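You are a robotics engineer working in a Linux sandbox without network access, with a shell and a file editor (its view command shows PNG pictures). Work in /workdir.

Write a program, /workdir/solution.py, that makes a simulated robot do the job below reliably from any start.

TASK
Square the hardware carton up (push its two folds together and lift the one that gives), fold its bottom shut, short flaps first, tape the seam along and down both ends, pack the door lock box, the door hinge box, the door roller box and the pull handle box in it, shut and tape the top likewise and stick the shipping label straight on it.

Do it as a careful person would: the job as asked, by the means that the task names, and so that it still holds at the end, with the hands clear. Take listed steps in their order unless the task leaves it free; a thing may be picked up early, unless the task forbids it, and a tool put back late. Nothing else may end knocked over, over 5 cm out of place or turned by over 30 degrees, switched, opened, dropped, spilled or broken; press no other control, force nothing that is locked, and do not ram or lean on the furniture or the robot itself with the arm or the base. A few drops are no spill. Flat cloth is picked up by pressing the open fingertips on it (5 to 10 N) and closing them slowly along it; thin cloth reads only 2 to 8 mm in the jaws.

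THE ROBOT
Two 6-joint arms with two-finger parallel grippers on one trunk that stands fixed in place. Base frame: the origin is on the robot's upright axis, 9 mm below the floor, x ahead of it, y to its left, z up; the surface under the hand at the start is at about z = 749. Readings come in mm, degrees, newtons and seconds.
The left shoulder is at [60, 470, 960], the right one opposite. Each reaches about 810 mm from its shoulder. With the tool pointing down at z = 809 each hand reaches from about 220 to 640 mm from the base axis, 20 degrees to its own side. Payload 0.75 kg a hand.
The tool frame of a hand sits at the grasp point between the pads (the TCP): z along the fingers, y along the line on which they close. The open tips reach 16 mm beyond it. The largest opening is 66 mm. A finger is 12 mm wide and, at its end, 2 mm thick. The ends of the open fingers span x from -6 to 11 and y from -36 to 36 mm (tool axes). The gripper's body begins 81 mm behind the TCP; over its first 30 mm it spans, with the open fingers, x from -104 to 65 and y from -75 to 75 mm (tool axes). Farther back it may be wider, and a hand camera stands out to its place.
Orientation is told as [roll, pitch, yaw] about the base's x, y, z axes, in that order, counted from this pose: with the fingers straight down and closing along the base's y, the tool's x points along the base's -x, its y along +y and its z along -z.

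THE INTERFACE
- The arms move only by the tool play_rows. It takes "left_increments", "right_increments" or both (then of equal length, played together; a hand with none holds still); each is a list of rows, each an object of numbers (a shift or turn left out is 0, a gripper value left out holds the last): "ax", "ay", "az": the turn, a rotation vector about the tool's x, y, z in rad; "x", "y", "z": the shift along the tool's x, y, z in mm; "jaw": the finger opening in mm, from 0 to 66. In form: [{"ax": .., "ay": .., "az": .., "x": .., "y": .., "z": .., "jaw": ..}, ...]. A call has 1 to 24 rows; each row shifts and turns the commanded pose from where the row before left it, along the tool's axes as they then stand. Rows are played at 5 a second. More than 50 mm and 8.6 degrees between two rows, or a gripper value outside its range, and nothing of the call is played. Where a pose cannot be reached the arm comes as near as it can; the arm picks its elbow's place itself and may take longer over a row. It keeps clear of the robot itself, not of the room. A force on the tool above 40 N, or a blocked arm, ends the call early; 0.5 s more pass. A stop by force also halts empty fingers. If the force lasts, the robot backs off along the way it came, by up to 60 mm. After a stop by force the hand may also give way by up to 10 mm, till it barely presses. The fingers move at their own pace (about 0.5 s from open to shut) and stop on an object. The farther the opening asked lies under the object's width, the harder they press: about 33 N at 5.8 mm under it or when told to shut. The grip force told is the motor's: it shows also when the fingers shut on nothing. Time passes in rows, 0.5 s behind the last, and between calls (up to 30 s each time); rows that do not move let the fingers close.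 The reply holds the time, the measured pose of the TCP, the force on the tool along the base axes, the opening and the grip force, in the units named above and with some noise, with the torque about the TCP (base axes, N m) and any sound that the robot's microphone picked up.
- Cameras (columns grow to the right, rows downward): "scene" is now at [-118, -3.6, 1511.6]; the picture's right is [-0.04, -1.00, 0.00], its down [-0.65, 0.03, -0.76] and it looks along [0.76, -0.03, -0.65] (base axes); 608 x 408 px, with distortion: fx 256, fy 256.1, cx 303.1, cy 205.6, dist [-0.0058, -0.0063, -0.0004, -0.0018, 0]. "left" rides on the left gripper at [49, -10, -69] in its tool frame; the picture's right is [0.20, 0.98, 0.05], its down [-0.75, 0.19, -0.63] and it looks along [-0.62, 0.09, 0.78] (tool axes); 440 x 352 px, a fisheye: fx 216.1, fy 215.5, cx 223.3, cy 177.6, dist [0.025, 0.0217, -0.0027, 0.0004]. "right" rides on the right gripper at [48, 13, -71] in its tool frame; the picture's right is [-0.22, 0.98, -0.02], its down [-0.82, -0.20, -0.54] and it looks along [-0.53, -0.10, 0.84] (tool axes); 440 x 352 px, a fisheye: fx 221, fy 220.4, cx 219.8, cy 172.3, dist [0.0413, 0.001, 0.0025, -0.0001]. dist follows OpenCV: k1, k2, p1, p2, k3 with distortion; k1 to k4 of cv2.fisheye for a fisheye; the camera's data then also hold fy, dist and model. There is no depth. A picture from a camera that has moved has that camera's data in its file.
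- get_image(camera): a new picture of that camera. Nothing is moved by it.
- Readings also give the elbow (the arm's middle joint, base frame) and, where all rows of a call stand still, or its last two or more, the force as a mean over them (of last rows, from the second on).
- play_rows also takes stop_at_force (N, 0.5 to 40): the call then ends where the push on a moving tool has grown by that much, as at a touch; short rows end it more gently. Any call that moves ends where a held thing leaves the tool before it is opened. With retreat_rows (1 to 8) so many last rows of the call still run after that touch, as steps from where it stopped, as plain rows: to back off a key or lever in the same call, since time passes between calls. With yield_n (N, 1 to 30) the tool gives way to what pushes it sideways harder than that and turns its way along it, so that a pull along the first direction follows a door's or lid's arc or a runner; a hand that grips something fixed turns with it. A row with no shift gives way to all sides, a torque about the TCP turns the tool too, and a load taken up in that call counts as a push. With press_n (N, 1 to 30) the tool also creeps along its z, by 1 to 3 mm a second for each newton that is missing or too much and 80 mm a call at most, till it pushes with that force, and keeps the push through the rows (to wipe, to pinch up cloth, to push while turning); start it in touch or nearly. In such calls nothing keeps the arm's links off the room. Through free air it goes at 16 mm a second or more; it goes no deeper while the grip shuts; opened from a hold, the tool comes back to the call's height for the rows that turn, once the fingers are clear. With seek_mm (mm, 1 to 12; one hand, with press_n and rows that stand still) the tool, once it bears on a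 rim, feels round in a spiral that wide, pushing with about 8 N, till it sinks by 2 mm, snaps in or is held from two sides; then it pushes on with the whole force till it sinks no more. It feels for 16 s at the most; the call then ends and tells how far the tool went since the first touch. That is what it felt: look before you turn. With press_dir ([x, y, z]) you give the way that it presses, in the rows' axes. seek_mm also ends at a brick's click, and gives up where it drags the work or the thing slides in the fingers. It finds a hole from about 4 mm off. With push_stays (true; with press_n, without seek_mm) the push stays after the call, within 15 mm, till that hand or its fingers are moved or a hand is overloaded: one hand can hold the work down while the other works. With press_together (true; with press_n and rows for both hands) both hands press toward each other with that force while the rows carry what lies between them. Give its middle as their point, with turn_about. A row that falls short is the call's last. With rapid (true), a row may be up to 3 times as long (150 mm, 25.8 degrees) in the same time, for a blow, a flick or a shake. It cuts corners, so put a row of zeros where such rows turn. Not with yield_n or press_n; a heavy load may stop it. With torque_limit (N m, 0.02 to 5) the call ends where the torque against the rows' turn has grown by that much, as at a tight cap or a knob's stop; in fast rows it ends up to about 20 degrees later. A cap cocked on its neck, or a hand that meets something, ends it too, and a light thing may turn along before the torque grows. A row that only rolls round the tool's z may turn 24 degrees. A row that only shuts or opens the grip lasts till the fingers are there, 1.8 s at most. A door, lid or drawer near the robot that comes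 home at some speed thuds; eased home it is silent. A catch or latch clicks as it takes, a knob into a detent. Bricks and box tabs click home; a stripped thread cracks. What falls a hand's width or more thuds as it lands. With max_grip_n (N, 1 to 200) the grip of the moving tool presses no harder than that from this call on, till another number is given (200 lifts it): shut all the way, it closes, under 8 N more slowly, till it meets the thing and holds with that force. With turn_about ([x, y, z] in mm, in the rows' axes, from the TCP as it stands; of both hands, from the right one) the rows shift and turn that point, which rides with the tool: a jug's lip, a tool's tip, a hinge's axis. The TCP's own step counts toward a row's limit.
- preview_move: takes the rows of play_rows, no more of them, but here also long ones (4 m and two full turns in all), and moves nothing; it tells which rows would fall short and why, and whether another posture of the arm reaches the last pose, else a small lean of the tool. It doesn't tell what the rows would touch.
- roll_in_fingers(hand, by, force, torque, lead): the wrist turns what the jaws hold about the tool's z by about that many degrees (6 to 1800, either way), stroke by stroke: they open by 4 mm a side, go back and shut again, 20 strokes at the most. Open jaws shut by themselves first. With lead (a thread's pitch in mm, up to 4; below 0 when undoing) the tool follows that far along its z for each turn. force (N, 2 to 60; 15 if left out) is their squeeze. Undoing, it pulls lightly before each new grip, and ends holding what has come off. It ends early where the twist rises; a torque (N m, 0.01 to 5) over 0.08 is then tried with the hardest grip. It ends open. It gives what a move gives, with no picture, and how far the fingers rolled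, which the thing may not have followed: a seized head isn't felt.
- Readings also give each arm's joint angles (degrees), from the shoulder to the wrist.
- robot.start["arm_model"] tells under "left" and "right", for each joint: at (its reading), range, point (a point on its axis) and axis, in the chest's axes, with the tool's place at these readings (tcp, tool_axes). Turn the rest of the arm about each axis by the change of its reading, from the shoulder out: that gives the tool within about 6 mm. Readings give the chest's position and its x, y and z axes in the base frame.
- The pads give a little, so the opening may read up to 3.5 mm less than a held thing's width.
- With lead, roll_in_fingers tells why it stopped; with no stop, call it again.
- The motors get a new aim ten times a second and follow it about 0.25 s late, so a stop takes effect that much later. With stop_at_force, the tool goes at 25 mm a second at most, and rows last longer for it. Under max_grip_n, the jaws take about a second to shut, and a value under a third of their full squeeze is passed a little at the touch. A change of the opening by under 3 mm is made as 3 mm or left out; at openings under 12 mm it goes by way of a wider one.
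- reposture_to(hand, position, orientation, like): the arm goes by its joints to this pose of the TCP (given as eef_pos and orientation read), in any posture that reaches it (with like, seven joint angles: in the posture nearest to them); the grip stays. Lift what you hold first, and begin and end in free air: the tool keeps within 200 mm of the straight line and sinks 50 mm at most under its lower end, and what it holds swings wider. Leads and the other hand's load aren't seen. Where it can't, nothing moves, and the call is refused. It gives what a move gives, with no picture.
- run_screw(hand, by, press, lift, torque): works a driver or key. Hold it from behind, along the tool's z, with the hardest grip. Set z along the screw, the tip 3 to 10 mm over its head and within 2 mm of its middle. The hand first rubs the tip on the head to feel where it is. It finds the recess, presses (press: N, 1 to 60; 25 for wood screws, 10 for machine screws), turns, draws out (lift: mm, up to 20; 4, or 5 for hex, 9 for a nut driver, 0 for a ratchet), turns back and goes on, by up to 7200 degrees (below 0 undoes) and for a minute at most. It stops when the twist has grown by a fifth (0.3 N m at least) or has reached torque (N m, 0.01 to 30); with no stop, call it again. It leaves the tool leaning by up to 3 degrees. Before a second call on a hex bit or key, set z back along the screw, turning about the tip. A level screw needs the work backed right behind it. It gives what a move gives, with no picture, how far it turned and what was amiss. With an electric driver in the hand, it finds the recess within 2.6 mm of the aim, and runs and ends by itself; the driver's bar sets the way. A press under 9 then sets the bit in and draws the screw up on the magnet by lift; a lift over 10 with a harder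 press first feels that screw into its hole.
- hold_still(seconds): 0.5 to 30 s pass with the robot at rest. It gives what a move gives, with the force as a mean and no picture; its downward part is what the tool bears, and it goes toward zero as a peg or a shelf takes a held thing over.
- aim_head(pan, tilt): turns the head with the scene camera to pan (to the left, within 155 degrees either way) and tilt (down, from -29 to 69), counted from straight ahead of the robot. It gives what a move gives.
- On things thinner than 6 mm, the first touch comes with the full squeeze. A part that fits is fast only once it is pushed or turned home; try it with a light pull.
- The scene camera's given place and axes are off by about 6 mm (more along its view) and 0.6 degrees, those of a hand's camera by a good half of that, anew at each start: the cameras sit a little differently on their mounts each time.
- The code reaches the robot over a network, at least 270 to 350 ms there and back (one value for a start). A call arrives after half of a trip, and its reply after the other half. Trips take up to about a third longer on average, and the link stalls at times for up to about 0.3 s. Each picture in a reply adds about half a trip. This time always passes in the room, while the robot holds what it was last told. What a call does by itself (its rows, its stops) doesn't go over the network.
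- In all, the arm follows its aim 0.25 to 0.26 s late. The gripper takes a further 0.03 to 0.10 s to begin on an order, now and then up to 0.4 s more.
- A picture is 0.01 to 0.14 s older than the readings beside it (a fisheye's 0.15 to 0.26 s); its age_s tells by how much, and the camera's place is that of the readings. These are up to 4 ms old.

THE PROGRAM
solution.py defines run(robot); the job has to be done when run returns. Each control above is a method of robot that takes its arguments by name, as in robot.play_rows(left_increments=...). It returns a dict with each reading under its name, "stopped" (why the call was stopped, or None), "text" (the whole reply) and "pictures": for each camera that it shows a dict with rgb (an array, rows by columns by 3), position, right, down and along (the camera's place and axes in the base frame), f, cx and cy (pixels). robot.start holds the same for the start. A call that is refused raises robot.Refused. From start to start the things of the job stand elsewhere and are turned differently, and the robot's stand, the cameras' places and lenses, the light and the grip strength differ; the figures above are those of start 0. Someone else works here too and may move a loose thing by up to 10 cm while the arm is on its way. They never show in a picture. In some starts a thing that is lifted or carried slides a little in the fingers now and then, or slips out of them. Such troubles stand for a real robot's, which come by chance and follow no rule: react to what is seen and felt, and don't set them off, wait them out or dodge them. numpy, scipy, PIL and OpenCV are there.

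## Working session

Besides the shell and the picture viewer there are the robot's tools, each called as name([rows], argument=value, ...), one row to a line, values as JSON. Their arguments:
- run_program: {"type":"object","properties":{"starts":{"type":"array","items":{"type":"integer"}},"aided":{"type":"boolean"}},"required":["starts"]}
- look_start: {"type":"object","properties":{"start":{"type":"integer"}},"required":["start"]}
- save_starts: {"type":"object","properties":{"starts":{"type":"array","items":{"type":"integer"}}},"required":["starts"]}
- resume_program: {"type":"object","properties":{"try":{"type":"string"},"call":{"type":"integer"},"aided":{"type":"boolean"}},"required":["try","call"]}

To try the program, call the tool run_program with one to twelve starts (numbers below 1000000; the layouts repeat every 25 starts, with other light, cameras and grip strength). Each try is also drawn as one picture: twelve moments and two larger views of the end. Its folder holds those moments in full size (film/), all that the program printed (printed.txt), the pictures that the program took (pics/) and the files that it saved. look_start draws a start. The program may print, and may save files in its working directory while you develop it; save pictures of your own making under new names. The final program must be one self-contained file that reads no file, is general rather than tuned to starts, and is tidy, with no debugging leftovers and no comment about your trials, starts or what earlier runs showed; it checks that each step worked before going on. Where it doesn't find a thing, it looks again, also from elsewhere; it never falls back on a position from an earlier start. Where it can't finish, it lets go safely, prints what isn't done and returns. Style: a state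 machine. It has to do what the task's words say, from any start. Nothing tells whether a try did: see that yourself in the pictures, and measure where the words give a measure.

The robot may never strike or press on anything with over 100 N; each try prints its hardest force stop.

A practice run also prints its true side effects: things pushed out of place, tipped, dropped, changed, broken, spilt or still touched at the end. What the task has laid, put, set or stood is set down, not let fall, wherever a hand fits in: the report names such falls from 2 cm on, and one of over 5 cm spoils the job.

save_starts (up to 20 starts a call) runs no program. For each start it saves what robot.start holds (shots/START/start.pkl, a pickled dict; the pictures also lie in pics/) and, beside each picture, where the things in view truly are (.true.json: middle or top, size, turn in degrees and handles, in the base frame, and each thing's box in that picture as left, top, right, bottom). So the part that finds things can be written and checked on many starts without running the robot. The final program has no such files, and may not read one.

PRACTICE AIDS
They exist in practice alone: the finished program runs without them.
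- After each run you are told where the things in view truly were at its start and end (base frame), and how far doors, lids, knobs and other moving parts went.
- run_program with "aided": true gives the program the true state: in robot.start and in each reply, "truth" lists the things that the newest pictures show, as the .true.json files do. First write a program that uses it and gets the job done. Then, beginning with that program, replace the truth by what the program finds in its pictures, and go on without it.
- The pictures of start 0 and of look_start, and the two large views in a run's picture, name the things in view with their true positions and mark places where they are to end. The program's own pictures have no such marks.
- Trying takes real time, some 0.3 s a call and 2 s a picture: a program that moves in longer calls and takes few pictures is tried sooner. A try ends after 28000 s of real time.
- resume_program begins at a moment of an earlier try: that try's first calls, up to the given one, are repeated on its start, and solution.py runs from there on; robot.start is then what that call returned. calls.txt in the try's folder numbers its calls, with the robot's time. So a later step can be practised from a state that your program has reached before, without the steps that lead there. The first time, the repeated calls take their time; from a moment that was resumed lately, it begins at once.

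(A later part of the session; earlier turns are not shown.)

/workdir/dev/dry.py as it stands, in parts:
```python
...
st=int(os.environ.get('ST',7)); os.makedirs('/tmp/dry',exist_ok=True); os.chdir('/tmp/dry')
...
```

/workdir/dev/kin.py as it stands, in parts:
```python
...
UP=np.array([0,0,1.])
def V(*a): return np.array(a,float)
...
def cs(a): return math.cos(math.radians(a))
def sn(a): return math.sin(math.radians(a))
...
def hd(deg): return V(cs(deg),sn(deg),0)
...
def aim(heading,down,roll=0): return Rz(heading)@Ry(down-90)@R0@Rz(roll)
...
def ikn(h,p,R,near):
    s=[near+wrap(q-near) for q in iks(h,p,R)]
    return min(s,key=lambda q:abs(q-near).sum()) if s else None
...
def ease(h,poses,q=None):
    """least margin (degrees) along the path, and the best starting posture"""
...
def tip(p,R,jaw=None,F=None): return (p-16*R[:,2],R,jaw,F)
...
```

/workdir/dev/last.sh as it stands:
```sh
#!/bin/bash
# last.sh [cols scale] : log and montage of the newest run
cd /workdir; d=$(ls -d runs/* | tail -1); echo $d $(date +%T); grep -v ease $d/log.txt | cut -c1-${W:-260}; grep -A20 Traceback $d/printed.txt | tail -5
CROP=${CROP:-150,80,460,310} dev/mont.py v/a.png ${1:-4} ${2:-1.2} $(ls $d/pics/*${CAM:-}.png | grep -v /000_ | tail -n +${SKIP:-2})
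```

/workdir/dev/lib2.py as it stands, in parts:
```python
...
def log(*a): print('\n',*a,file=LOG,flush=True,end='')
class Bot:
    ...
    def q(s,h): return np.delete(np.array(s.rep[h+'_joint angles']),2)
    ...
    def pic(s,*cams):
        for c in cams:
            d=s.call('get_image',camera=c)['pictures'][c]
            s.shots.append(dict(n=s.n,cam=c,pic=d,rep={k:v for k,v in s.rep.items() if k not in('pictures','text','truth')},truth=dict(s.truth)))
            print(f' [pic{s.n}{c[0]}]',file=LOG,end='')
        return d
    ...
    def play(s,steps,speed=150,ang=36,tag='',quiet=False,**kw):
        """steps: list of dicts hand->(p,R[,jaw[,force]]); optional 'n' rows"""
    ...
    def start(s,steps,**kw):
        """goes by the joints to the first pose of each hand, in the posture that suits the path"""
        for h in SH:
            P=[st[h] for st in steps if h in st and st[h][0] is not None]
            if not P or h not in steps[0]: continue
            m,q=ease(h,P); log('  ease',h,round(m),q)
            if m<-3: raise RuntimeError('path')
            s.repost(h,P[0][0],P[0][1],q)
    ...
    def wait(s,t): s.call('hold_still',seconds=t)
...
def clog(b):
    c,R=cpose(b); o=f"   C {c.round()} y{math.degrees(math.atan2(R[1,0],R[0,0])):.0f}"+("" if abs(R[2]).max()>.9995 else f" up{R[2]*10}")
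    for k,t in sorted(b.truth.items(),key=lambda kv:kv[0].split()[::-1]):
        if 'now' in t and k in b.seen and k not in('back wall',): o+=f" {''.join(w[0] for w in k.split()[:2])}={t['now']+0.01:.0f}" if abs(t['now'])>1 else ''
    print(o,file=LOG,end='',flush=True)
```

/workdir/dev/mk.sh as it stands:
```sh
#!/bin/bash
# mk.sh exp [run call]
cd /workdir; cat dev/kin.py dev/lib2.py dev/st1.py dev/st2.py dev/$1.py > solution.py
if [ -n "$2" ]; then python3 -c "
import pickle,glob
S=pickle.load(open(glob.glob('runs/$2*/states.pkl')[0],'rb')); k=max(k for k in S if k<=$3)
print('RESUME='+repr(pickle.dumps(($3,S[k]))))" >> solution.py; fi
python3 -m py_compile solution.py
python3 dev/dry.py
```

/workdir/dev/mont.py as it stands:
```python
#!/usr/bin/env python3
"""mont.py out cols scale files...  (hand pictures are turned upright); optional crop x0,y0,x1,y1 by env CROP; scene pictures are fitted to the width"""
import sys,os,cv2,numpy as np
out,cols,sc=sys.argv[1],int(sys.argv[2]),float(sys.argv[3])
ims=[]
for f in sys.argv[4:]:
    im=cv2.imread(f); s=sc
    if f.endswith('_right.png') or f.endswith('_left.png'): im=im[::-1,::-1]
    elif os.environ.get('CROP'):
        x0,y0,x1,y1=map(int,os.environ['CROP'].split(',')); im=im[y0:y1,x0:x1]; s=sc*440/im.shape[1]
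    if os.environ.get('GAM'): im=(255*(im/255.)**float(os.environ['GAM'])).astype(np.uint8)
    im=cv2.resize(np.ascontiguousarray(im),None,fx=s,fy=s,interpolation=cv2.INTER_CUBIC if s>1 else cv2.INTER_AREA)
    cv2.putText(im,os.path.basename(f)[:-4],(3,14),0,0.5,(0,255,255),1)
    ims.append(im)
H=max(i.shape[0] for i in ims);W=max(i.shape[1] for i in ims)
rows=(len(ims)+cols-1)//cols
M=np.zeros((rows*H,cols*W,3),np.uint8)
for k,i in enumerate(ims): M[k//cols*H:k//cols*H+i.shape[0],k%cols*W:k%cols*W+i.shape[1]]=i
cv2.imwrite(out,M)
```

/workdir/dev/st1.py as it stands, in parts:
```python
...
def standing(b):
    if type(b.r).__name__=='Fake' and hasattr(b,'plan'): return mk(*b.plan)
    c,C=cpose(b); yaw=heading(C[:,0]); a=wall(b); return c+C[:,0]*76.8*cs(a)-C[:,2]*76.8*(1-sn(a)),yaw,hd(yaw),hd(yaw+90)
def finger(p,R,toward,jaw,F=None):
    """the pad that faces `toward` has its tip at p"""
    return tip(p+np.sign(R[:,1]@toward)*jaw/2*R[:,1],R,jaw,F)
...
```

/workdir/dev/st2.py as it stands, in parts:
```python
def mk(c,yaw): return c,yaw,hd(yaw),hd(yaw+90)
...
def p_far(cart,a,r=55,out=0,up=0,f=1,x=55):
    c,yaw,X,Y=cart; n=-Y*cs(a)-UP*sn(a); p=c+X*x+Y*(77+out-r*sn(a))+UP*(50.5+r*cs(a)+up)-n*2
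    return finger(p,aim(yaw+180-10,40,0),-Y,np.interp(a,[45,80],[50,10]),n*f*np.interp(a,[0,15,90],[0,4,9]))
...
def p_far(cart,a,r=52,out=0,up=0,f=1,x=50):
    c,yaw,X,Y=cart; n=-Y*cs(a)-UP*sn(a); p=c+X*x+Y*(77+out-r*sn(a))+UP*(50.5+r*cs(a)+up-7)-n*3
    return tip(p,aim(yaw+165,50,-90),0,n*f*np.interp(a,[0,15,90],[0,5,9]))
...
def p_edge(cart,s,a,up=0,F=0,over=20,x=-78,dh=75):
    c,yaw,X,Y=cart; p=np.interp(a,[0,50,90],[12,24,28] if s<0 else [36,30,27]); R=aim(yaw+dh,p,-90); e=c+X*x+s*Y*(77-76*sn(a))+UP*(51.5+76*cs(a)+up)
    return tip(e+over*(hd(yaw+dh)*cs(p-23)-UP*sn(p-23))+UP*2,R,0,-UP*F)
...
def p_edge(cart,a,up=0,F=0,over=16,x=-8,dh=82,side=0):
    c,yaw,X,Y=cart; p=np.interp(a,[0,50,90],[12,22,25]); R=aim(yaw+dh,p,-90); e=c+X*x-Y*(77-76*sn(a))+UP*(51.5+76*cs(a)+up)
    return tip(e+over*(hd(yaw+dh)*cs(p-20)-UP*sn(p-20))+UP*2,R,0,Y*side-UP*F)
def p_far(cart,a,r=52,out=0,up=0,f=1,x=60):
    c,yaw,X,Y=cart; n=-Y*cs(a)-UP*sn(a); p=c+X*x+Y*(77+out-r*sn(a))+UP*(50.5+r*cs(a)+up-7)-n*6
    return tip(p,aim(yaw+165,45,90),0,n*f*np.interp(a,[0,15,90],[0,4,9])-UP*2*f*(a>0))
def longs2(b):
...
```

resume_program(try="023_start7", call=11, aided=true)

```text
start 7: the program ran to its end; ended at 104 s after 26 calls; force stops 1, the hardest at 40 N; side effects: hp carton front bottom is still touched; picture: runs/048_start7/film.png
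truly, at the start (base frame, mm): hardware carton middle [399.0, 17.0, 751.0], turned -87.0 degrees; door lock box middle [693.0, 240.0, 769.0], turned 177.0 degrees; hardware carton inside top [354.0, 15.0, 828.0], turned -87.0 degrees; door hinge box middle [576.0, 241.0, 765.0], turned 81.0 degrees; door roller box middle [345.0, 280.0, 770.0], turned -104.0 degrees; pull handle box middle [482.0, 303.0, 764.0], turned 116.0 degrees; shipping label middle [639.0, -331.0, 825.0], turned -88.0 degrees; hardware carton back bottom flap middle [317.0, -136.0, 760.0], turned to 0.0 degrees (shut 90.0, open 0.0); hardware carton front bottom flap middle [310.0, 13.0, 751.0], turned to 0.0 degrees (shut 90.0, open 0.0); hardware carton left bottom flap middle [312.0, 44.0, 758.0], turned to 0.0 degrees (shut 90.0, open 0.0); hardware carton left wall middle [397.0, 48.0, 758.0], turned to 2.0 degrees (shut 90.0, open 0.0); hardware carton back wall middle [406.0, -132.0, 760.0], turned to 178.0 degrees (shut 90.0, open 0.0); hardware carton left top flap middle [482.0, 52.0, 758.0], turned to 0.0 degrees (shut 90.0, open 0.0); hardware carton back top flap middle [494.0, -128.0, 760.0], turned to 0.0 degrees (shut 90.0, open 0.0); hardware carton front top flap middle [487.0, 22.0, 751.0], turned to 0.0 degrees (shut 90.0, open 0.0)
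truly, at the end (base frame, mm): hardware carton middle [383.0, 36.0, 876.0], turned -93.0 degrees; door lock box middle [693.0, 240.0, 769.0], turned 177.0 degrees; hardware carton inside top [460.0, 32.0, 920.0], turned -93.0 degrees; door hinge box middle [576.0, 241.0, 765.0], turned 81.0 degrees; door roller box middle [345.0, 280.0, 770.0], turned -104.0 degrees; shipping label middle [639.0, -331.0, 825.0], turned -88.0 degrees; hardware carton front bottom flap middle [388.0, 35.0, 965.0], turned to 5.8 degrees (shut 90.0, open 0.0); hardware carton right bottom flap middle [456.0, -36.0, 930.0], turned to 78.3 degrees (shut 90.0, open 0.0); hardware carton left bottom flap middle [465.0, 106.0, 939.0], turned to 63.6 degrees (shut 90.0, open 0.0); hardware carton back bottom flap middle [538.0, 32.0, 964.0], turned to -1.4 degrees (shut 90.0, open 0.0); hardware carton right wall middle [455.0, -73.0, 876.0], turned to 91.4 degrees (shut 90.0, open 0.0); hardware carton back wall middle [537.0, 32.0, 875.0], turned to 88.6 degrees (shut 90.0, open 0.0); hardware carton left wall middle [465.0, 141.0, 876.0], turned to 91.4 degrees (shut 90.0, open 0.0); hardware carton front top flap middle [382.0, 36.0, 787.0], turned to -1.1 degrees (shut 90.0, open 0.0); hardware carton right top flap middle [454.0, -72.0, 791.0], turned to 1.4 degrees (shut 90.0, open 0.0); label feeder middle [665.0, -330.0, 787.0], turned -88.0 degrees
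truly, parts that move: hardware carton back bottom flap turns from 90 (shut) to 0 (open) degrees: 0 at the start, -2.4 to 0.7 on the way, -1.4 at the end; hardware carton front bottom flap turns from 90 (shut) to 0 (open) degrees: 0 at the start, -1.4 to 12.8 on the way, 5.8 at the end; hardware carton left bottom flap turns from 90 (shut) to 0 (open) degrees: 0 at the start, 0 to 113 on the way, 63.6 at the end; hardware carton left wall turns from 90 (shut) to 0 (open) degrees: 2 at the start, 2 to 92.7 on the way, 91.4 at the end; hardware carton back wall turns from 90 (shut) to 0 (open) degrees: 178 at the start, 87.3 to 178 on the way, 88.6 at the end; hardware carton left top flap turns from 90 (shut) to 0 (open) degrees: 0 at the start, 0 to 0 on the way, 0 at the end; hardware carton back top flap turns from 90 (shut) to 0 (open) degrees: 0 at the start, 0 to 19 on the way, 10.7 at the end; hardware carton front top flap turns from 90 (shut) to 0 (open) degrees: 0 at the start, -12.9 to 0.3 on the way, -1.1 at the end
```

```bash
cd /workdir && SKIP=1 dev/last.sh 3 1
```

```text
runs/048_start7 00:10:43

 #13  |l 389,27,905 e-1,-1,0 P0,0,0 g2.4   C [498.  14. 828.] y-90 lw=88 rw=88
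 #14  |l 475,16,991 e3,2,8 P0,-1,-6 g2.4   C [400.  27. 878.] y-92 lw=82 rw=82
 #15  |l 474,57,1054 e-1,0,-2 P1,0,1 g40.3   C [400.  28. 876.] y-92 lw=82 rw=82
 #19  |l 398,87,922 e-4,1,-5 P1,1,-7 g0.0 |r 393,-52,923 e-3,-1,-5 P1,0,-7 g0.0   C [397.  21. 876.] y-90 bb=-1 fb=-1 lb=112 rb=106 lw=88 rw=88
 #21  |l 404,132,1057 e0,0,-2 P0,0,1 g30.1 |r 394,-96,1057 e0,0,-2 P-1,-1,2 g30.1   C [401.  22. 876.] y-90 bb=-1 fb=-1 lb=64 rb=60 lw=87 rw=87
 #24  |l 270,35,1026 e1,1,-3 P0,0,1 g0.0 |r 450,29,930 e7,0,17 P2,3,-12 g65.8   C [402.  44. 876.] y-88 bb=-2 fb=-1 lb=64 rb=106 bt=2 lw=87 rw=87
 #25  |l 375,15,1003 e-10,-11,21 P1,3,-18 g0.0   C [428.  31. 873.] y-89 fb=12 lb=64 rb=114 bt=19 lw=93 rw=93 [pic26s]
 #27  |l 386,12,1003 e-8,-14,36 P1,5,-21 g0.0 |r 442,-56,1031 e-1,-1,-1 P0,0,1 g65.9   C [440.  25. 873.] y-91 fb=12 lb=65 rb=114 ft=-13 lw=93 rw=93
 #30  |l 394,15,1003 e0,-11,36 P0,7,-21 g0.0 |r 415,-43,952 e-24,10,-17 P0,0,1 g0.0   C [447.  29. 873.] y-91 bb=-1 fb=13 lb=66 rb=113 ft=-13 lw=93 rw=93 [pic31s]
 #32  |l 383,25,1006 e4,-1,17 P-2,5,-9 g0.0 |r 409,-48,924 e-14,5,-13 P2,0,-7 g0.0   C [444.  39. 875.] y-91 bb=-1 fb=8 lb=65 rb=104 bt=14 ft=-4 rw=91
 #33  |l 403,20,1008 e2,-6,73 P1,1,-46 g0.0 |r 416,-54,923 e-7,-1,-14 P1,1,6 g0.0 STOP row 9 (left hand): the force on the tool passed its limit at 40 N (the readings are from after the stop); the commanded   C [457.  32. 874.] y-93 bb=-1 fb=7 lb=64 rb=107 bt=
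 #34  |r 422,-192,1044 e0,1,7 P0,0,-6 g0.0   C [460.  32. 876.] y-93 bb=-1 fb=6 lb=64 rb=78 ft=-1 rt=1 lw=91 rw=91 [pic35s] [pic36l] [pic37r]
```

View /workdir/v/a.png

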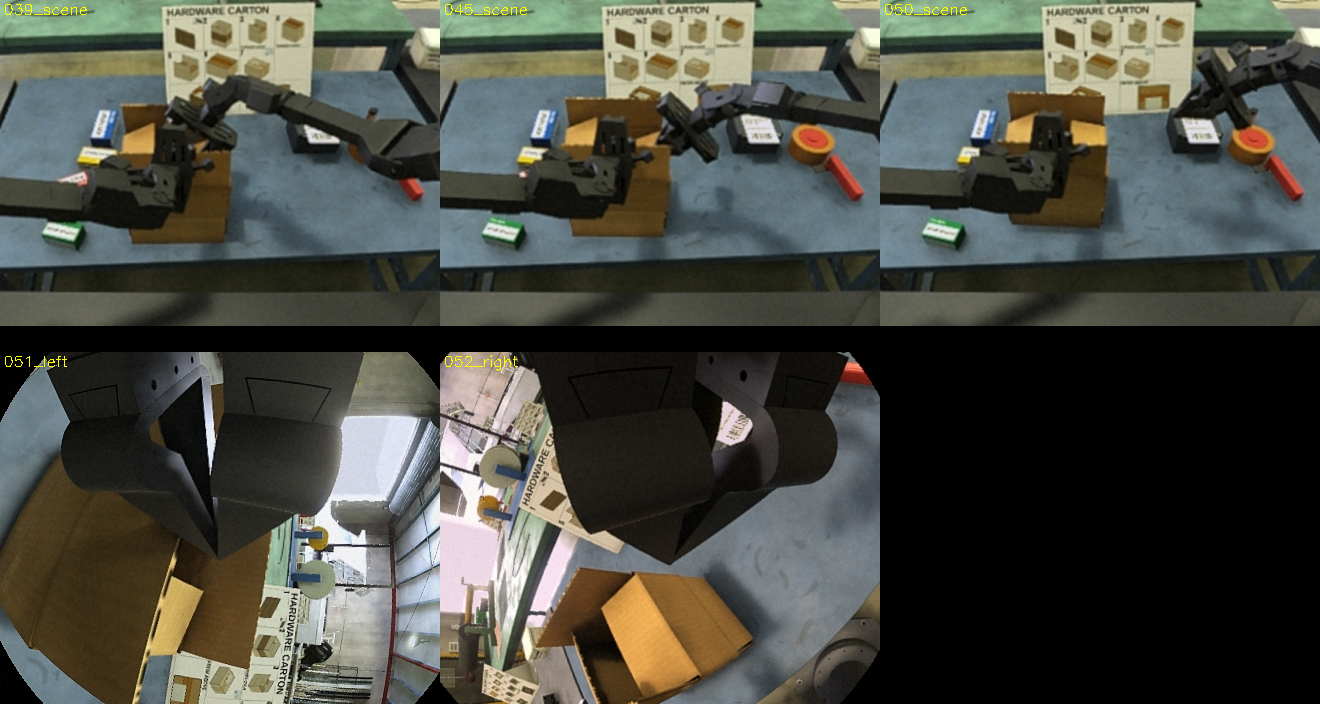

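```bash
cd /workdir && cat >> dev/st2.py <<'EOF'
def p_shorts(cart,a,r=46,out=0,up=0,f=1,hands=('left','right')):
    c,yaw,X,Y=cart; o={}
    for h,s in (('left',1),('right',-1)):
        n=s*X*cs(a)-UP*sn(a); p=c-s*X*(107+out-r*sn(a))+UP*(47+r*cs(a)+up)-n*2
        if h in hands: o[h]=finger(p,aim(yaw+90-90*s,np.interp(a,[30,90,120],[52,62,72]),90*s),s*X,np.interp(a,[40,80],[60,0]),n*f*np.interp(a,[0,15,120],[0,3,8]))
    return o
def close(b):
    C=standing(b); L,R='left','right'; S=lambda a,**k:p_shorts(C,a,**k)
    s0=[S(0,out=40,up=45),S(0,out=18)]; st=[S(a) for a in range(0,121,15)]+[S(124,f=1.5)]
    b.start(s0+st); b.play(s0,quiet=True); b.play(st,speed=50); clog(b); b.wait(8)
    b.play([S(110,f=.5),S(95,f=.3),S(80,up=30,f=0,hands=[L]),S(60,up=90,out=50,f=0,hands=[L])],speed=80); clog(b)
    C=standing(b); N=lambda a,**k:{L:p_edge(C,a,**k)}; Fa=lambda a,**k:{R:p_far(C,a,**k)}
    s0=[N(0,up=25,over=-40),N(0,up=12)]; st=[N(a,F=7,side=1) for a in (3,15,30,45)]
    en=[{R:(b.cmd[R][0]+UP*100+C[2]*40,None),'speed':120},N(55,F=6,side=2),N(65,F=6,side=2)]
    b.start(s0+st); b.play(s0,quiet=True)
    b.play(st[:3],speed=40); clog(b); b.play(st[3:],speed=40); clog(b); b.pic('scene'); b.play(en,speed=40); clog(b)
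    s0=[Fa(0,out=25,up=55),Fa(0,out=25)]; st=[Fa(0)]+[{**Fa(a),**N(65,F=6,side=4)} for a in (15,30,45,50)]
    b.start(s0+st); b.play(s0,quiet=True); b.play(st,speed=40); clog(b); b.pic('scene')
    b.play([{**Fa(55),**N(45,F=3,side=2)},Fa(70),Fa(80),Fa(90)],speed=40); clog(b)
    b.play([N(60,F=5),N(75,F=7),N(90,F=12),{**N(90,F=22),**Fa(90,f=0),'n':3}],speed=40); clog(b)
    b.play([Fa(90,up=20,f=0),{**Fa(90,up=100,x=200,f=0),'speed':150}],speed=40); clog(b); b.pic('scene',L,R)
EOF
sed -i 's/aim(yaw+165,45,90)/aim(yaw+165,45,-90)/' dev/st2.py
cat > dev/e6.py <<'EOF'
def main(b):
    b.plan=(V(395,5,876.5),-93); close(b)
EOF
dev/mk.sh e6 048 15
```

```text
   ease left 10 [  30.7    9.6   88.7 -143.6  -66.6   17.4]
   ease right 17 [  34.     6.3   93.1   34.4   60.4 -154.9]
   ease left 32 [ 88.2  18.  103.4  93.9 -73.   29.5]
   ease right 28 [  34.    23.7   72.3 -146.   -51.1   38.1]
```

```bash
cd /workdir && python3 - <<'EOF'
s=open('dev/lib2.py').read()
s=s.replace("            m,q=ease(h,P); log('  ease',h,round(m),q)","            m,q=ease(h,P); qn=ikn(h,*P[0][:2],s.q(h))\n            if qn is not None and ease(h,P,qn)[0]>5: m,q=ease(h,P,qn)\n            log('  ease',h,round(m),q)")
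open('dev/lib2.py','w').write(s)
EOF
dev/mk.sh e6 048 15
```

```text
   ease left 10 [  30.7    9.6   88.7 -143.6  -66.6   17.4]
   ease right 17 [  34.     6.3   93.1   34.4   60.4 -154.9]
   ease left 32 [ 88.2  18.  103.4  93.9 -73.   29.5]
   ease right 24 [  34.    23.7   72.3   34.    51.1 -141.9]
```

resume_program(try="048_start7", call=15, aided=true)

```text
start 7: the program ran to its end; ended at 111 s after 22 calls; force stops 1, the hardest at 40 N; side effects: hp carton front bottom is still touched; picture: runs/049_start7/film.png
truly, at the start (base frame, mm): hardware carton middle [399.0, 17.0, 751.0], turned -87.0 degrees; door lock box middle [693.0, 240.0, 769.0], turned 177.0 degrees; hardware carton inside top [354.0, 15.0, 828.0], turned -87.0 degrees; door hinge box middle [576.0, 241.0, 765.0], turned 81.0 degrees; door roller box middle [345.0, 280.0, 770.0], turned -104.0 degrees; pull handle box middle [482.0, 303.0, 764.0], turned 116.0 degrees; shipping label middle [639.0, -331.0, 825.0], turned -88.0 degrees; hardware carton back bottom flap middle [317.0, -136.0, 760.0], turned to 0.0 degrees (shut 90.0, open 0.0); hardware carton front bottom flap middle [310.0, 13.0, 751.0], turned to 0.0 degrees (shut 90.0, open 0.0); hardware carton left bottom flap middle [312.0, 44.0, 758.0], turned to 0.0 degrees (shut 90.0, open 0.0); hardware carton left wall middle [397.0, 48.0, 758.0], turned to 2.0 degrees (shut 90.0, open 0.0); hardware carton back wall middle [406.0, -132.0, 760.0], turned to 178.0 degrees (shut 90.0, open 0.0); hardware carton left top flap middle [482.0, 52.0, 758.0], turned to 0.0 degrees (shut 90.0, open 0.0); hardware carton back top flap middle [494.0, -128.0, 760.0], turned to 0.0 degrees (shut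 90.0, open 0.0); hardware carton front top flap middle [487.0, 22.0, 751.0], turned to 0.0 degrees (shut 90.0, open 0.0)
truly, at the end (base frame, mm): hardware carton middle [313.0, 61.0, 876.0], turned -122.0 degrees; door lock box middle [693.0, 240.0, 769.0], turned 177.0 degrees; door hinge box middle [576.0, 241.0, 765.0], turned 81.0 degrees; door roller box middle [345.0, 280.0, 770.0], turned -104.0 degrees; pull handle box middle [482.0, 303.0, 764.0], turned 116.0 degrees; shipping label middle [639.0, -331.0, 825.0], turned -88.0 degrees; hardware carton back bottom flap middle [440.0, -10.0, 965.0], turned to 11.1 degrees (shut 90.0, open 0.0); hardware carton front bottom flap middle [344.0, 41.0, 934.0], turned to 78.8 degrees (shut 90.0, open 0.0); hardware carton right bottom flap middle [342.0, -34.0, 923.0], turned to 89.4 degrees (shut 90.0, open 0.0); hardware carton left bottom flap middle [417.0, 81.0, 924.0], turned to 88.5 degrees (shut 90.0, open 0.0); hardware carton back wall middle [447.0, -14.0, 876.0], turned to 87.6 degrees (shut 90.0, open 0.0); hardware carton right wall middle [324.0, -68.0, 876.0], turned to 92.4 degrees (shut 90.0, open 0.0); hardware carton back top flap middle [445.0, -13.0, 788.0], turned to 3.4 degrees (shut 90.0, open 0.0); hardware carton right top flap middle [324.0, -67.0, 791.0], turned to 0.0 degrees (shut 90.0, open 0.0); hardware carton left top flap middle [436.0, 114.0, 792.0], turned to -0.0 degrees (shut 90.0, open 0.0); hardware carton front top flap middle [310.0, 63.0, 787.0], turned to -5.2 degrees (shut 90.0, open 0.0)
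truly, parts that move: hardware carton back bottom flap turns from 90 (shut) to 0 (open) degrees: 0 at the start, -0.1 to 27.7 on the way, 11.1 at the end; hardware carton front bottom flap turns from 90 (shut) to 0 (open) degrees: 0 at the start, 0 to 78.8 on the way, 78.8 at the end; hardware carton left bottom flap turns from 90 (shut) to 0 (open) degrees: 0 at the start, 0 to 139.9 on the way, 88.5 at the end; hardware carton left wall turns from 90 (shut) to 0 (open) degrees: 2 at the start, 2 to 92.4 on the way, 92.4 at the end; hardware carton back wall turns from 90 (shut) to 0 (open) degrees: 178 at the start, 87.6 to 178 on the way, 87.6 at the end; hardware carton left top flap turns from 90 (shut) to 0 (open) degrees: 0 at the start, 0 to 0 on the way, -0 at the end; hardware carton back top flap turns from 90 (shut) to 0 (open) degrees: 0 at the start, -1 to 3.4 on the way, 3.4 at the end; hardware carton front top flap turns from 90 (shut) to 0 (open) degrees: 0 at the start, -5.2 to 0.8 on the way, -5.2 at the end
```

```bash
cd /workdir && SKIP=1 dev/last.sh 3 1
```

```text
runs/049_start7 00:13:20

 #19  |l 401,97,912 e0,7,-2 P2,3,-13 g0.0 |r 398,-68,903 e3,-13,-11 P1,-3,-5 g0.0   C [401.  11. 877.] y-91 lb=140 rb=138 lw=88 rw=88
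 #21  |l 404,132,1058 e0,1,-2 P1,-1,1 g30.1 |r 396,-51,930 e0,0,-5 P-1,-1,3 g0.0   C [401.  11. 876.] y-91 lb=93 rb=96 bt=2 rw=87
 #24  |l 361,13,1003 e-2,-3,2 P0,3,-7 g0.0   C [407.   8. 876.] y-92 fb=19 lb=84 rb=95 ft=-2 lw=89 rw=89
 #25  |l 380,12,994 e1,-4,5 P-3,5,-11 g0.0   C [407.   7. 876.] y-92 fb=35 lb=85 rb=95 ft=-2 lw=90 rw=90 [pic26s]
 #27  |l 400,18,968 e6,2,1 P0,1,-6 g0.0 |r 394,-89,1034 e-1,2,-2 P1,0,1 g0.0   C [403.  14. 876.] y-93 fb=61 lb=88 rb=88 lw=89 rw=89
 #30  |l 408,25,965 e14,9,-2 P-1,2,-4 g0.0 |r 431,-62,966 e-7,1,-3 P0,4,-7 g0.0   C [390.  25. 876.] y-107 bb=27 fb=64 lb=87 rb=89 lw=92 rw=92 [pic31s]
 #32  |l 389,24,985 e11,8,-3 P-1,1,-2 g0.0 |r 412,-64,918 e-10,0,-19 P0,-1,1 g0.0   C [371.  29. 876.] y-120 bb=11 fb=47 lb=85 rb=88 lw=92 rw=92
 #33  |l 404,11,970 e3,-4,35 P-4,6,-30 g0.0 |r 418,-69,917 e-4,-6,-20 P-1,0,11 g0.0 STOP row 12 (left hand): the force on the tool passed its limit at 40 N (the readings are from after the stop); the commande   C [378.  21. 876.] y-122 bb=11 fb=79 lb=90 rb=90 
 #34  |r 419,-202,1045 e-2,2,8 P1,0,-8 g0.0   C [378.  21. 876.] y-122 bb=11 fb=79 lb=89 rb=89 bt=3 lw=92 rw=92 [pic35s] [pic36l] [pic37r]
```

```bash
cd /workdir && python3 - <<'EOF'
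s=open('dev/st2.py').read()
s=s.replace("aim(yaw+165,45,-90)","aim(yaw+175,42,-90)").replace("f=1,x=60):","f=1,x=-14):")
i=s.index("def close(b)"); t=s[i:]
t=t.replace("    s0=[Fa(0,out=25,up=55)","    farflap(b)\ndef farflap(b,C0=None):\n    C=standing(b); C0=C0 or b.C0; L,R='left','right'; N=lambda a,**k:{L:p_edge(C0,a,**k)}; Fa=lambda a,**k:{R:p_far(C,a,**k)}\n    s0=[Fa(0,out=25,up=55)").replace("    C=standing(b); N=","    b.C0=C=standing(b); N=")
open('dev/st2.py','w').write(s[:i]+t)
EOF
cat > dev/e6.py <<'EOF'
def main(b):
    farflap(b,mk(V(401,11,876.5),-91))
EOF
dev/mk.sh e6 049 27
```

```text
   ease right 10 [  37.7   42.3   42.2   36.4   62.8 -142.6]
 #34 right lim[5] |r 418,-202,1047 e-1,-2,11 P1,1,-4 g65.9 <<>>   C [403.  13. 876.] y-92 fb=61 lb=88 rb=88 lw
```

resume_program(try="049_start7", call=27, aided=true)

```text
start 7: the program ran to its end; ended at 111 s after 10 calls; force stops 1, the hardest at 43 N; side effects: hp carton front bottom is still touched; picture: runs/050_start7/film.png
truly, at the start (base frame, mm): hardware carton middle [399.0, 17.0, 751.0], turned -87.0 degrees; door lock box middle [693.0, 240.0, 769.0], turned 177.0 degrees; hardware carton inside top [354.0, 15.0, 828.0], turned -87.0 degrees; door hinge box middle [576.0, 241.0, 765.0], turned 81.0 degrees; door roller box middle [345.0, 280.0, 770.0], turned -104.0 degrees; pull handle box middle [482.0, 303.0, 764.0], turned 116.0 degrees; shipping label middle [639.0, -331.0, 825.0], turned -88.0 degrees; hardware carton back bottom flap middle [317.0, -136.0, 760.0], turned to 0.0 degrees (shut 90.0, open 0.0); hardware carton front bottom flap middle [310.0, 13.0, 751.0], turned to 0.0 degrees (shut 90.0, open 0.0); hardware carton left bottom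 flap middle [312.0, 44.0, 758.0], turned to 0.0 degrees (shut 90.0, open 0.0); hardware carton left wall middle [397.0, 48.0, 758.0], turned to 2.0 degrees (shut 90.0, open 0.0); hardware carton back wall middle [406.0, -132.0, 760.0], turned to 178.0 degrees (shut 90.0, open 0.0); hardware carton left top flap middle [482.0, 52.0, 758.0], turned to 0.0 degrees (shut 90.0, open 0.0); hardware carton back top flap middle [494.0, -128.0, 760.0], turned to 0.0 degrees (shut 90.0, open 0.0); hardware carton front top flap middle [487.0, 22.0, 751.0], turned to 0.0 degrees (shut 90.0, open 0.0)
truly, at the end (base frame, mm): hardware carton middle [284.0, 42.0, 875.0], turned -108.0 degrees; door lock box middle [693.0, 240.0, 769.0], turned 177.0 degrees; door hinge box middle [576.0, 241.0, 765.0], turned 81.0 degrees; door roller box middle [345.0, 280.0, 770.0], turned -104.0 degrees; pull handle box middle [482.0, 303.0, 764.0], turned 116.0 degrees; shipping label middle [639.0, -331.0, 825.0], turned -88.0 degrees; hardware carton back bottom flap middle [417.0, 1.0, 967.0], turned to 17.0 degrees (shut 90.0, open 0.0); hardware carton front bottom flap middle [318.0, 28.0, 930.0], turned to 85.1 degrees (shut 90.0, open 0.0); hardware carton left bottom flap middle [379.0, 84.0, 928.0], turned to 89.2 degrees (shut 90.0, open 0.0); hardware carton right bottom flap middle [333.0, -45.0, 922.0], turned to 89.6 degrees (shut 90.0, open 0.0); hardware carton back wall middle [432.0, 0.0, 880.0], turned to 87.6 degrees (shut 90.0, open 0.0); hardware carton right wall middle [324.0, -81.0, 873.0], turned to 92.4 degrees (shut 90.0, open 0.0); hardware carton back top flap middle [434.0, 3.0, 791.0], turned to 2.2 degrees (shut 90.0, open 0.0); hardware carton right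 top flap middle [328.0, -78.0, 789.0], turned to 0.2 degrees (shut 90.0, open 0.0); hardware carton front top flap middle [284.0, 46.0, 787.0], turned to -5.1 degrees (shut 90.0, open 0.0); label feeder middle [665.0, -330.0, 787.0], turned -88.0 degrees
truly, parts that move: hardware carton back bottom flap turns from 90 (shut) to 0 (open) degrees: 0 at the start, -0.1 to 38.4 on the way, 17 at the end; hardware carton front bottom flap turns from 90 (shut) to 0 (open) degrees: 0 at the start, 0 to 85.8 on the way, 85.1 at the end; hardware carton left bottom flap turns from 90 (shut) to 0 (open) degrees: 0 at the start, 0 to 139.9 on the way, 89.2 at the end; hardware carton left wall turns from 90 (shut) to 0 (open) degrees: 2 at the start, 2 to 92.4 on the way, 92.4 at the end; hardware carton back wall turns from 90 (shut) to 0 (open) degrees: 178 at the start, 87.6 to 178 on the way, 87.6 at the end; hardware carton left top flap turns from 90 (shut) to 0 (open) degrees: 0 at the start, 0 to 0 on the way, -0 at the end; hardware carton back top flap turns from 90 (shut) to 0 (open) degrees: 0 at the start, -2.2 to 2.2 on the way, 2.2 at the end; hardware carton front top flap turns from 90 (shut) to 0 (open) degrees: 0 at the start, -5.1 to 1.4 on the way, -5.1 at the end
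```

```bash
cd /workdir && SKIP=1 dev/last.sh 4 0.8
```

```text
runs/050_start7 00:15:39

 #30  |l 402,26,960 e8,7,-8 P2,0,0 g0.0 |r 437,12,963 e-5,0,-5 P-1,4,-8 g0.0   C [385.  23. 876.] y-104 bb=38 fb=69 lb=89 rb=88 ft=1 lw=88 rw=88 [pic31s]
 #32  |l 383,23,983 e4,4,-6 P1,0,0 g0.0 |r 432,5,925 e5,-8,-11 P0,2,-6 g0.0   C [351.  28. 877.] y-105 bb=23 fb=47 lb=87 rb=86 bt=-2 lw=89 rw=89
 #33  |l 395,10,969 e-6,-9,33 P0,3,-29 g0.0 |r 439,-1,923 e12,-15,-14 P-1,3,5 g0.0 STOP row 11 (left hand): the force on the tool passed its limit at 43 N (the readings are from after the stop); the commande   C [356.  18. 878.] y-108 up[ -0.4 -10.    0.3] bb=
 #34  |r 416,-199,1046 e-1,1,10 P0,0,-10 g0.0   C [357.  18. 878.] y-108 up[ -0.4 -10.    0.3] bb=17 fb=85 lb=89 rb=90 bt=2 lw=92 rw=92 [pic35s] [pic36l] [pic37r]
```

View /workdir/v/a.png

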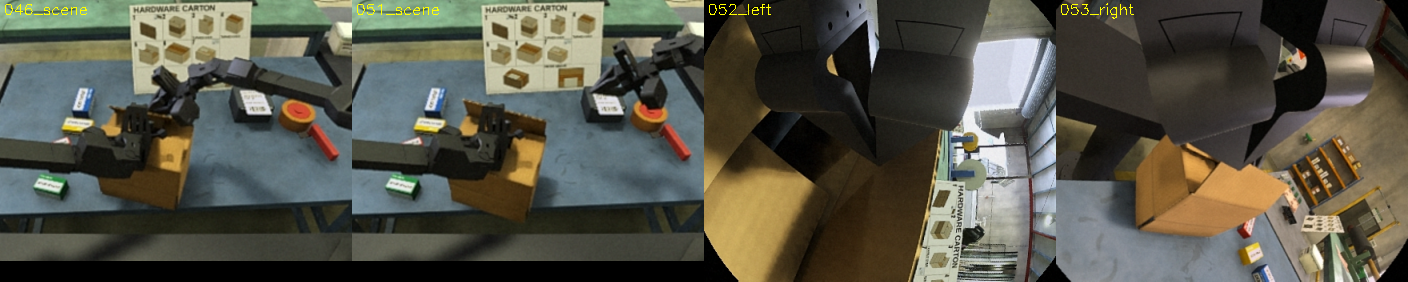

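```bash
cd /workdir && cat >> dev/st2.py <<'EOF'
def p_far(cart,a,up=0,F=0,over=22,x=52,dh=135,side=0):
    c,yaw,X,Y=cart; p=np.interp(a,[0,50,90],[34,30,27]); R=aim(yaw+dh,p,-90); e=c+X*x+Y*(77-76*sn(a))+UP*(51.5+76*cs(a)+up-7)
    return tip(e+over*(hd(yaw+dh)*cs(p-20)-UP*sn(p-20))+UP*2,R,0,-Y*side-UP*F)
def longs3(b):
    L,R='left','right'; C0=standing(b); N=lambda a,**k:{L:p_edge(C0,a,x=-30,dh=72,**k)}
    s0=[N(0,up=25,over=-40),N(0,up=12)]; st=[N(a,F=7,side=1) for a in (3,15,30,45)]
    en=[{R:(b.cmd[R][0]+UP*100+C0[2]*40,None),'speed':120},N(60,F=6),N(75,F=6),N(90,F=12)]
    b.start(s0+st); b.play(s0,quiet=True)
    b.play(st,speed=40); clog(b); b.play(en,speed=40); clog(b)
    C=standing(b); Fa=lambda a,**k:{R:p_far(C,a,**k)}
    s0=[Fa(0,up=35),Fa(0,up=12)]; st=[Fa(a,F=7,side=1) for a in (3,15,30,45,50)]
    b.start(s0+st); b.play(s0,quiet=True); b.play(st,speed=40); clog(b); b.pic('scene')
    b.play([N(75),N(55),N(45,up=15),N(45,up=25,over=-30)],speed=60); clog(b)
    b.play([Fa(60,F=7),Fa(75,F=10),Fa(90,F=18)],speed=40); clog(b); b.pic(L)
    C=standing(b); Hd=lambda **k:{L:p_edge(C,90,x=-15,dh=75,**k)}
    b.play([Hd(up=50),Hd(up=15),Hd(F=8)],speed=50); clog(b); p,Q=b.cmd[R]
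    b.play([{**Hd(F=20),R:(p,Q),'n':3},{R:(p+UP*40,Q)},{R:(p+UP*100+C[2]*150,Q),'speed':150}],speed=40); clog(b); b.pic('scene',L,R)
EOF
cat > dev/e6.py <<'EOF'
def main(b):
    longs3(b)
EOF
dev/mk.sh e6 049 21
```

```text
   ease left 40 [ 85.7   9.6 116.3  86.5 -64.5  34.3]
   ease right 0 [ 46.   17.9  87.2  -4.   18.9 -85.3]
 #34 right lim[3] |l 395,28,900 e-7,5,-35 P-2,2,-2 g65.9 |r 405,-190,1037 e0,-1,10 P10,8,-7 g65.9 <<>>   C [40
```

```bash
cd /workdir && cat > dev/t2.py <<'EOF'
import os; os.chdir('/tmp')
for f in ('kin','lib2','st1','st2'): exec(open(f'/workdir/dev/{f}.py').read())
for z in (876,802):
 for x,y in ((403,14),(380,0),(420,50)):
  c,yaw,X,Y=mk(V(x,y,z),-92); o=f'{x,y,z}'
  for dh in (115,125,135,150):
    o+=f' |{dh}:'+' '.join('%3d'%ease('right',[tip(c+X*40+Y*(90-76*sn(a))+UP*(50+76*cs(a)+up),aim(yaw+dh,p,-90)) for a,up in ((0,35),(0,0),(45,0),(90,0))])[0] for p in (24,30,38,45))
  print(o)
EOF
python3 dev/t2.py
```

```text
(403, 14, 876) |115: 23  24  26  28 |125: 10  12  15  19 |135: -1   1   4  12 |150:  8   4   2  11
(380, 0, 876) |115: 24  24  27  28 |125: 12  12  16  19 |135: -1   0   4  11 |150:  9   3   0   9
(420, 50, 876) |115: 25  27  24  17 |125: 12  15  17  20 |135:  0   4   7  16 |150:  5   2   4  15
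(403, 14, 802) |115: 23  21  22  22 |125: 12   9  11  13 |135:  3  -2   1   3 |150: 12   8   2   2
(380, 0, 802) |115: 25  22  21  23 |125: 14  10  10  13 |135:  6  -1   0   3 |150: 12   8   2   0
(420, 50, 802) |115: 24  22  25  25 |125: 11  10  14  16 |135:  0  -1   3   7 |150:  8   5   0   4
```

```bash
cd /workdir && python3 - <<'EOF'
s=open('dev/st2.py').read()
i=s.rindex("def p_far("); t=s[i:]
t=t.replace("x=52,dh=135","x=60,dh=118").replace("[34,30,27]); R=aim(yaw+dh,p,-90)","[34,34,34]); R=aim(yaw+dh,p,90)").replace("x=-30,dh=72","x=-32,dh=65").replace("x=-15,dh=75","x=-32,dh=65")
t=t.replace("s0=[Fa(0,up=35),","s0=[Fa(0,up=70,x=120),Fa(0,up=35),").replace("UP*100+C0[2]*40","UP*130+C0[2]*70")
open('dev/st2.py','w').write(s[:i]+t)
EOF
dev/mk.sh e6 049 21
```

```text
   ease left 33 [ 83.2   5.  122.7  79.3 -57.2  37.5]
   ease right 19 [ 45.8   8.7  93.6 145.3 -27.5 -47.9]
```

resume_program(try="049_start7", call=21, aided=true)

```text
start 7: the program ran to its end; ended at 116 s after 16 calls; force stops 1, the hardest at 40 N; side effects: hp carton back bottom is still touched; hp carton front bottom is still touched; picture: runs/051_start7/film.png
truly, at the start (base frame, mm): hardware carton middle [399.0, 17.0, 751.0], turned -87.0 degrees; door lock box middle [693.0, 240.0, 769.0], turned 177.0 degrees; hardware carton inside top [354.0, 15.0, 828.0], turned -87.0 degrees; door hinge box middle [576.0, 241.0, 765.0], turned 81.0 degrees; door roller box middle [345.0, 280.0, 770.0], turned -104.0 degrees; pull handle box middle [482.0, 303.0, 764.0], turned 116.0 degrees; shipping label middle [639.0, -331.0, 825.0], turned -88.0 degrees; hardware carton back bottom flap middle [317.0, -136.0, 760.0], turned to 0.0 degrees (shut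 90.0, open 0.0); hardware carton front bottom flap middle [310.0, 13.0, 751.0], turned to 0.0 degrees (shut 90.0, open 0.0); hardware carton left bottom flap middle [312.0, 44.0, 758.0], turned to 0.0 degrees (shut 90.0, open 0.0); hardware carton left wall middle [397.0, 48.0, 758.0], turned to 2.0 degrees (shut 90.0, open 0.0); hardware carton back wall middle [406.0, -132.0, 760.0], turned to 178.0 degrees (shut 90.0, open 0.0); hardware carton left top flap middle [482.0, 52.0, 758.0], turned to 0.0 degrees (shut 90.0, open 0.0); hardware carton back top flap middle [494.0, -128.0, 760.0], turned to 0.0 degrees (shut 90.0, open 0.0); hardware carton front top flap middle [487.0, 22.0, 751.0], turned to 0.0 degrees (shut 90.0, open 0.0)
truly, at the end (base frame, mm): hardware carton middle [316.0, 5.0, 876.0], turned -97.0 degrees; door lock box middle [693.0, 240.0, 769.0], turned 177.0 degrees; hardware carton inside top [392.0, -4.0, 921.0], turned -97.0 degrees; door hinge box middle [576.0, 241.0, 765.0], turned 81.0 degrees; door roller box middle [345.0, 280.0, 770.0], turned -104.0 degrees; shipping label middle [639.0, -331.0, 825.0], turned -88.0 degrees; hardware carton right bottom flap middle [384.0, -73.0, 923.0], turned to 89.6 degrees (shut 90.0, open 0.0); hardware carton front bottom flap middle [354.0, 0.0, 928.0], turned to 88.5 degrees (shut 90.0, open 0.0); hardware carton back bottom flap middle [430.0, -9.0, 928.0], turned to 87.9 degrees (shut 90.0, open 0.0); hardware carton right wall middle [379.0, -111.0, 876.0], turned to 89.8 degrees (shut 90.0, open 0.0); hardware carton back wall middle [468.0, -14.0, 876.0], turned to 90.2 degrees (shut 90.0, open 0.0); hardware carton front top flap middle [316.0, 5.0, 787.0], turned to 0.9 degrees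 (shut 90.0, open 0.0); hardware carton back top flap middle [468.0, -14.0, 787.0], turned to 0.3 degrees (shut 90.0, open 0.0); label feeder middle [665.0, -330.0, 787.0], turned -88.0 degrees
truly, parts that move: hardware carton back bottom flap turns from 90 (shut) to 0 (open) degrees: 0 at the start, -0.1 to 90.3 on the way, 87.9 at the end; hardware carton front bottom flap turns from 90 (shut) to 0 (open) degrees: 0 at the start, 0 to 90.3 on the way, 88.5 at the end; hardware carton left bottom flap turns from 90 (shut) to 0 (open) degrees: 0 at the start, 0 to 139.9 on the way, 89.6 at the end; hardware carton left wall turns from 90 (shut) to 0 (open) degrees: 2 at the start, 2 to 90.5 on the way, 89.9 at the end; hardware carton back wall turns from 90 (shut) to 0 (open) degrees: 178 at the start, 89.5 to 178 on the way, 90.2 at the end; hardware carton left top flap turns from 90 (shut) to 0 (open) degrees: 0 at the start, 0 to 0 on the way, -0 at the end; hardware carton back top flap turns from 90 (shut) to 0 (open) degrees: 0 at the start, 0 to 5.4 on the way, 0.3 at the end; hardware carton front top flap turns from 90 (shut) to 0 (open) degrees: 0 at the start, -2.6 to 1 on the way, 0.9 at the end
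```

```bash
cd /workdir && SKIP=1 dev/last.sh 5 0.64
```

```text
runs/051_start7 00:18:58

 #24  |l 380,37,992 e1,-3,3 P-9,12,-8 g0.0   C [403.   8. 876.] y-92 fb=39 lb=86 rb=95 lw=90 rw=90
 #25  |l 400,36,933 e-2,-4,-2 P-10,12,-6 g0.0 |r 394,-120,1063 e-1,0,-2 P0,-1,1 g0.0   C [403.   7. 876.] y-93 fb=90 lb=90 rb=90 ft=-2 lw=91 rw=91
 #28  |r 420,-49,981 e-5,1,6 P2,3,-15 g0.0   C [403.   7. 876.] y-93 bb=52 fb=90 lb=90 rb=90 ft=-3 lw=91 rw=91 [pic29s]
 #30  |l 338,59,1012 e1,0,-2 P-1,1,-3 g0.0   C [404.   9. 876.] y-93 bb=56 fb=53 lb=88 rb=87 bt=4 lw=90 rw=90
 #31  |r 410,-47,939 e3,1,13 P-2,-1,-17 g0.0   C [404.  10. 876.] y-93 bb=90 fb=86 lb=90 rb=90 bt=4 lw=90 rw=90 [pic32l]
 #33  |l 403,40,936 e-3,-1,2 P0,0,-4 g0.0   C [406.  10. 876.] y-93 bb=90 fb=87 lb=90 rb=90 bt=5 ft=-2 rw=90
 #34  |l 388,25,936 e-18,-16,1 P-16,25,-11 g0.0 |r 394,-63,941 e-5,135,-85 P41,26,-98 g0.0 STOP row 11 (right hand): the force on the tool passed its limit at 40 N (the readings are from after the stop); the command   C [392.  -4. 876.] y-97 bb=88 fb=89 lb=90 
```

```bash
cd /workdir && ls runs/051_start7/pics/*.png; GAM=0.6 CROP=200,120,420,290 dev/mont.py v/a.png 2 1.5 $(ls runs/051_start7/pics/*.png | tail -4)
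```

```text
runs/051_start7/pics/044_scene.png
runs/051_start7/pics/048_left.png
runs/051_start7/pics/052_scene.png
runs/051_start7/pics/053_left.png
runs/051_start7/pics/054_right.png
```

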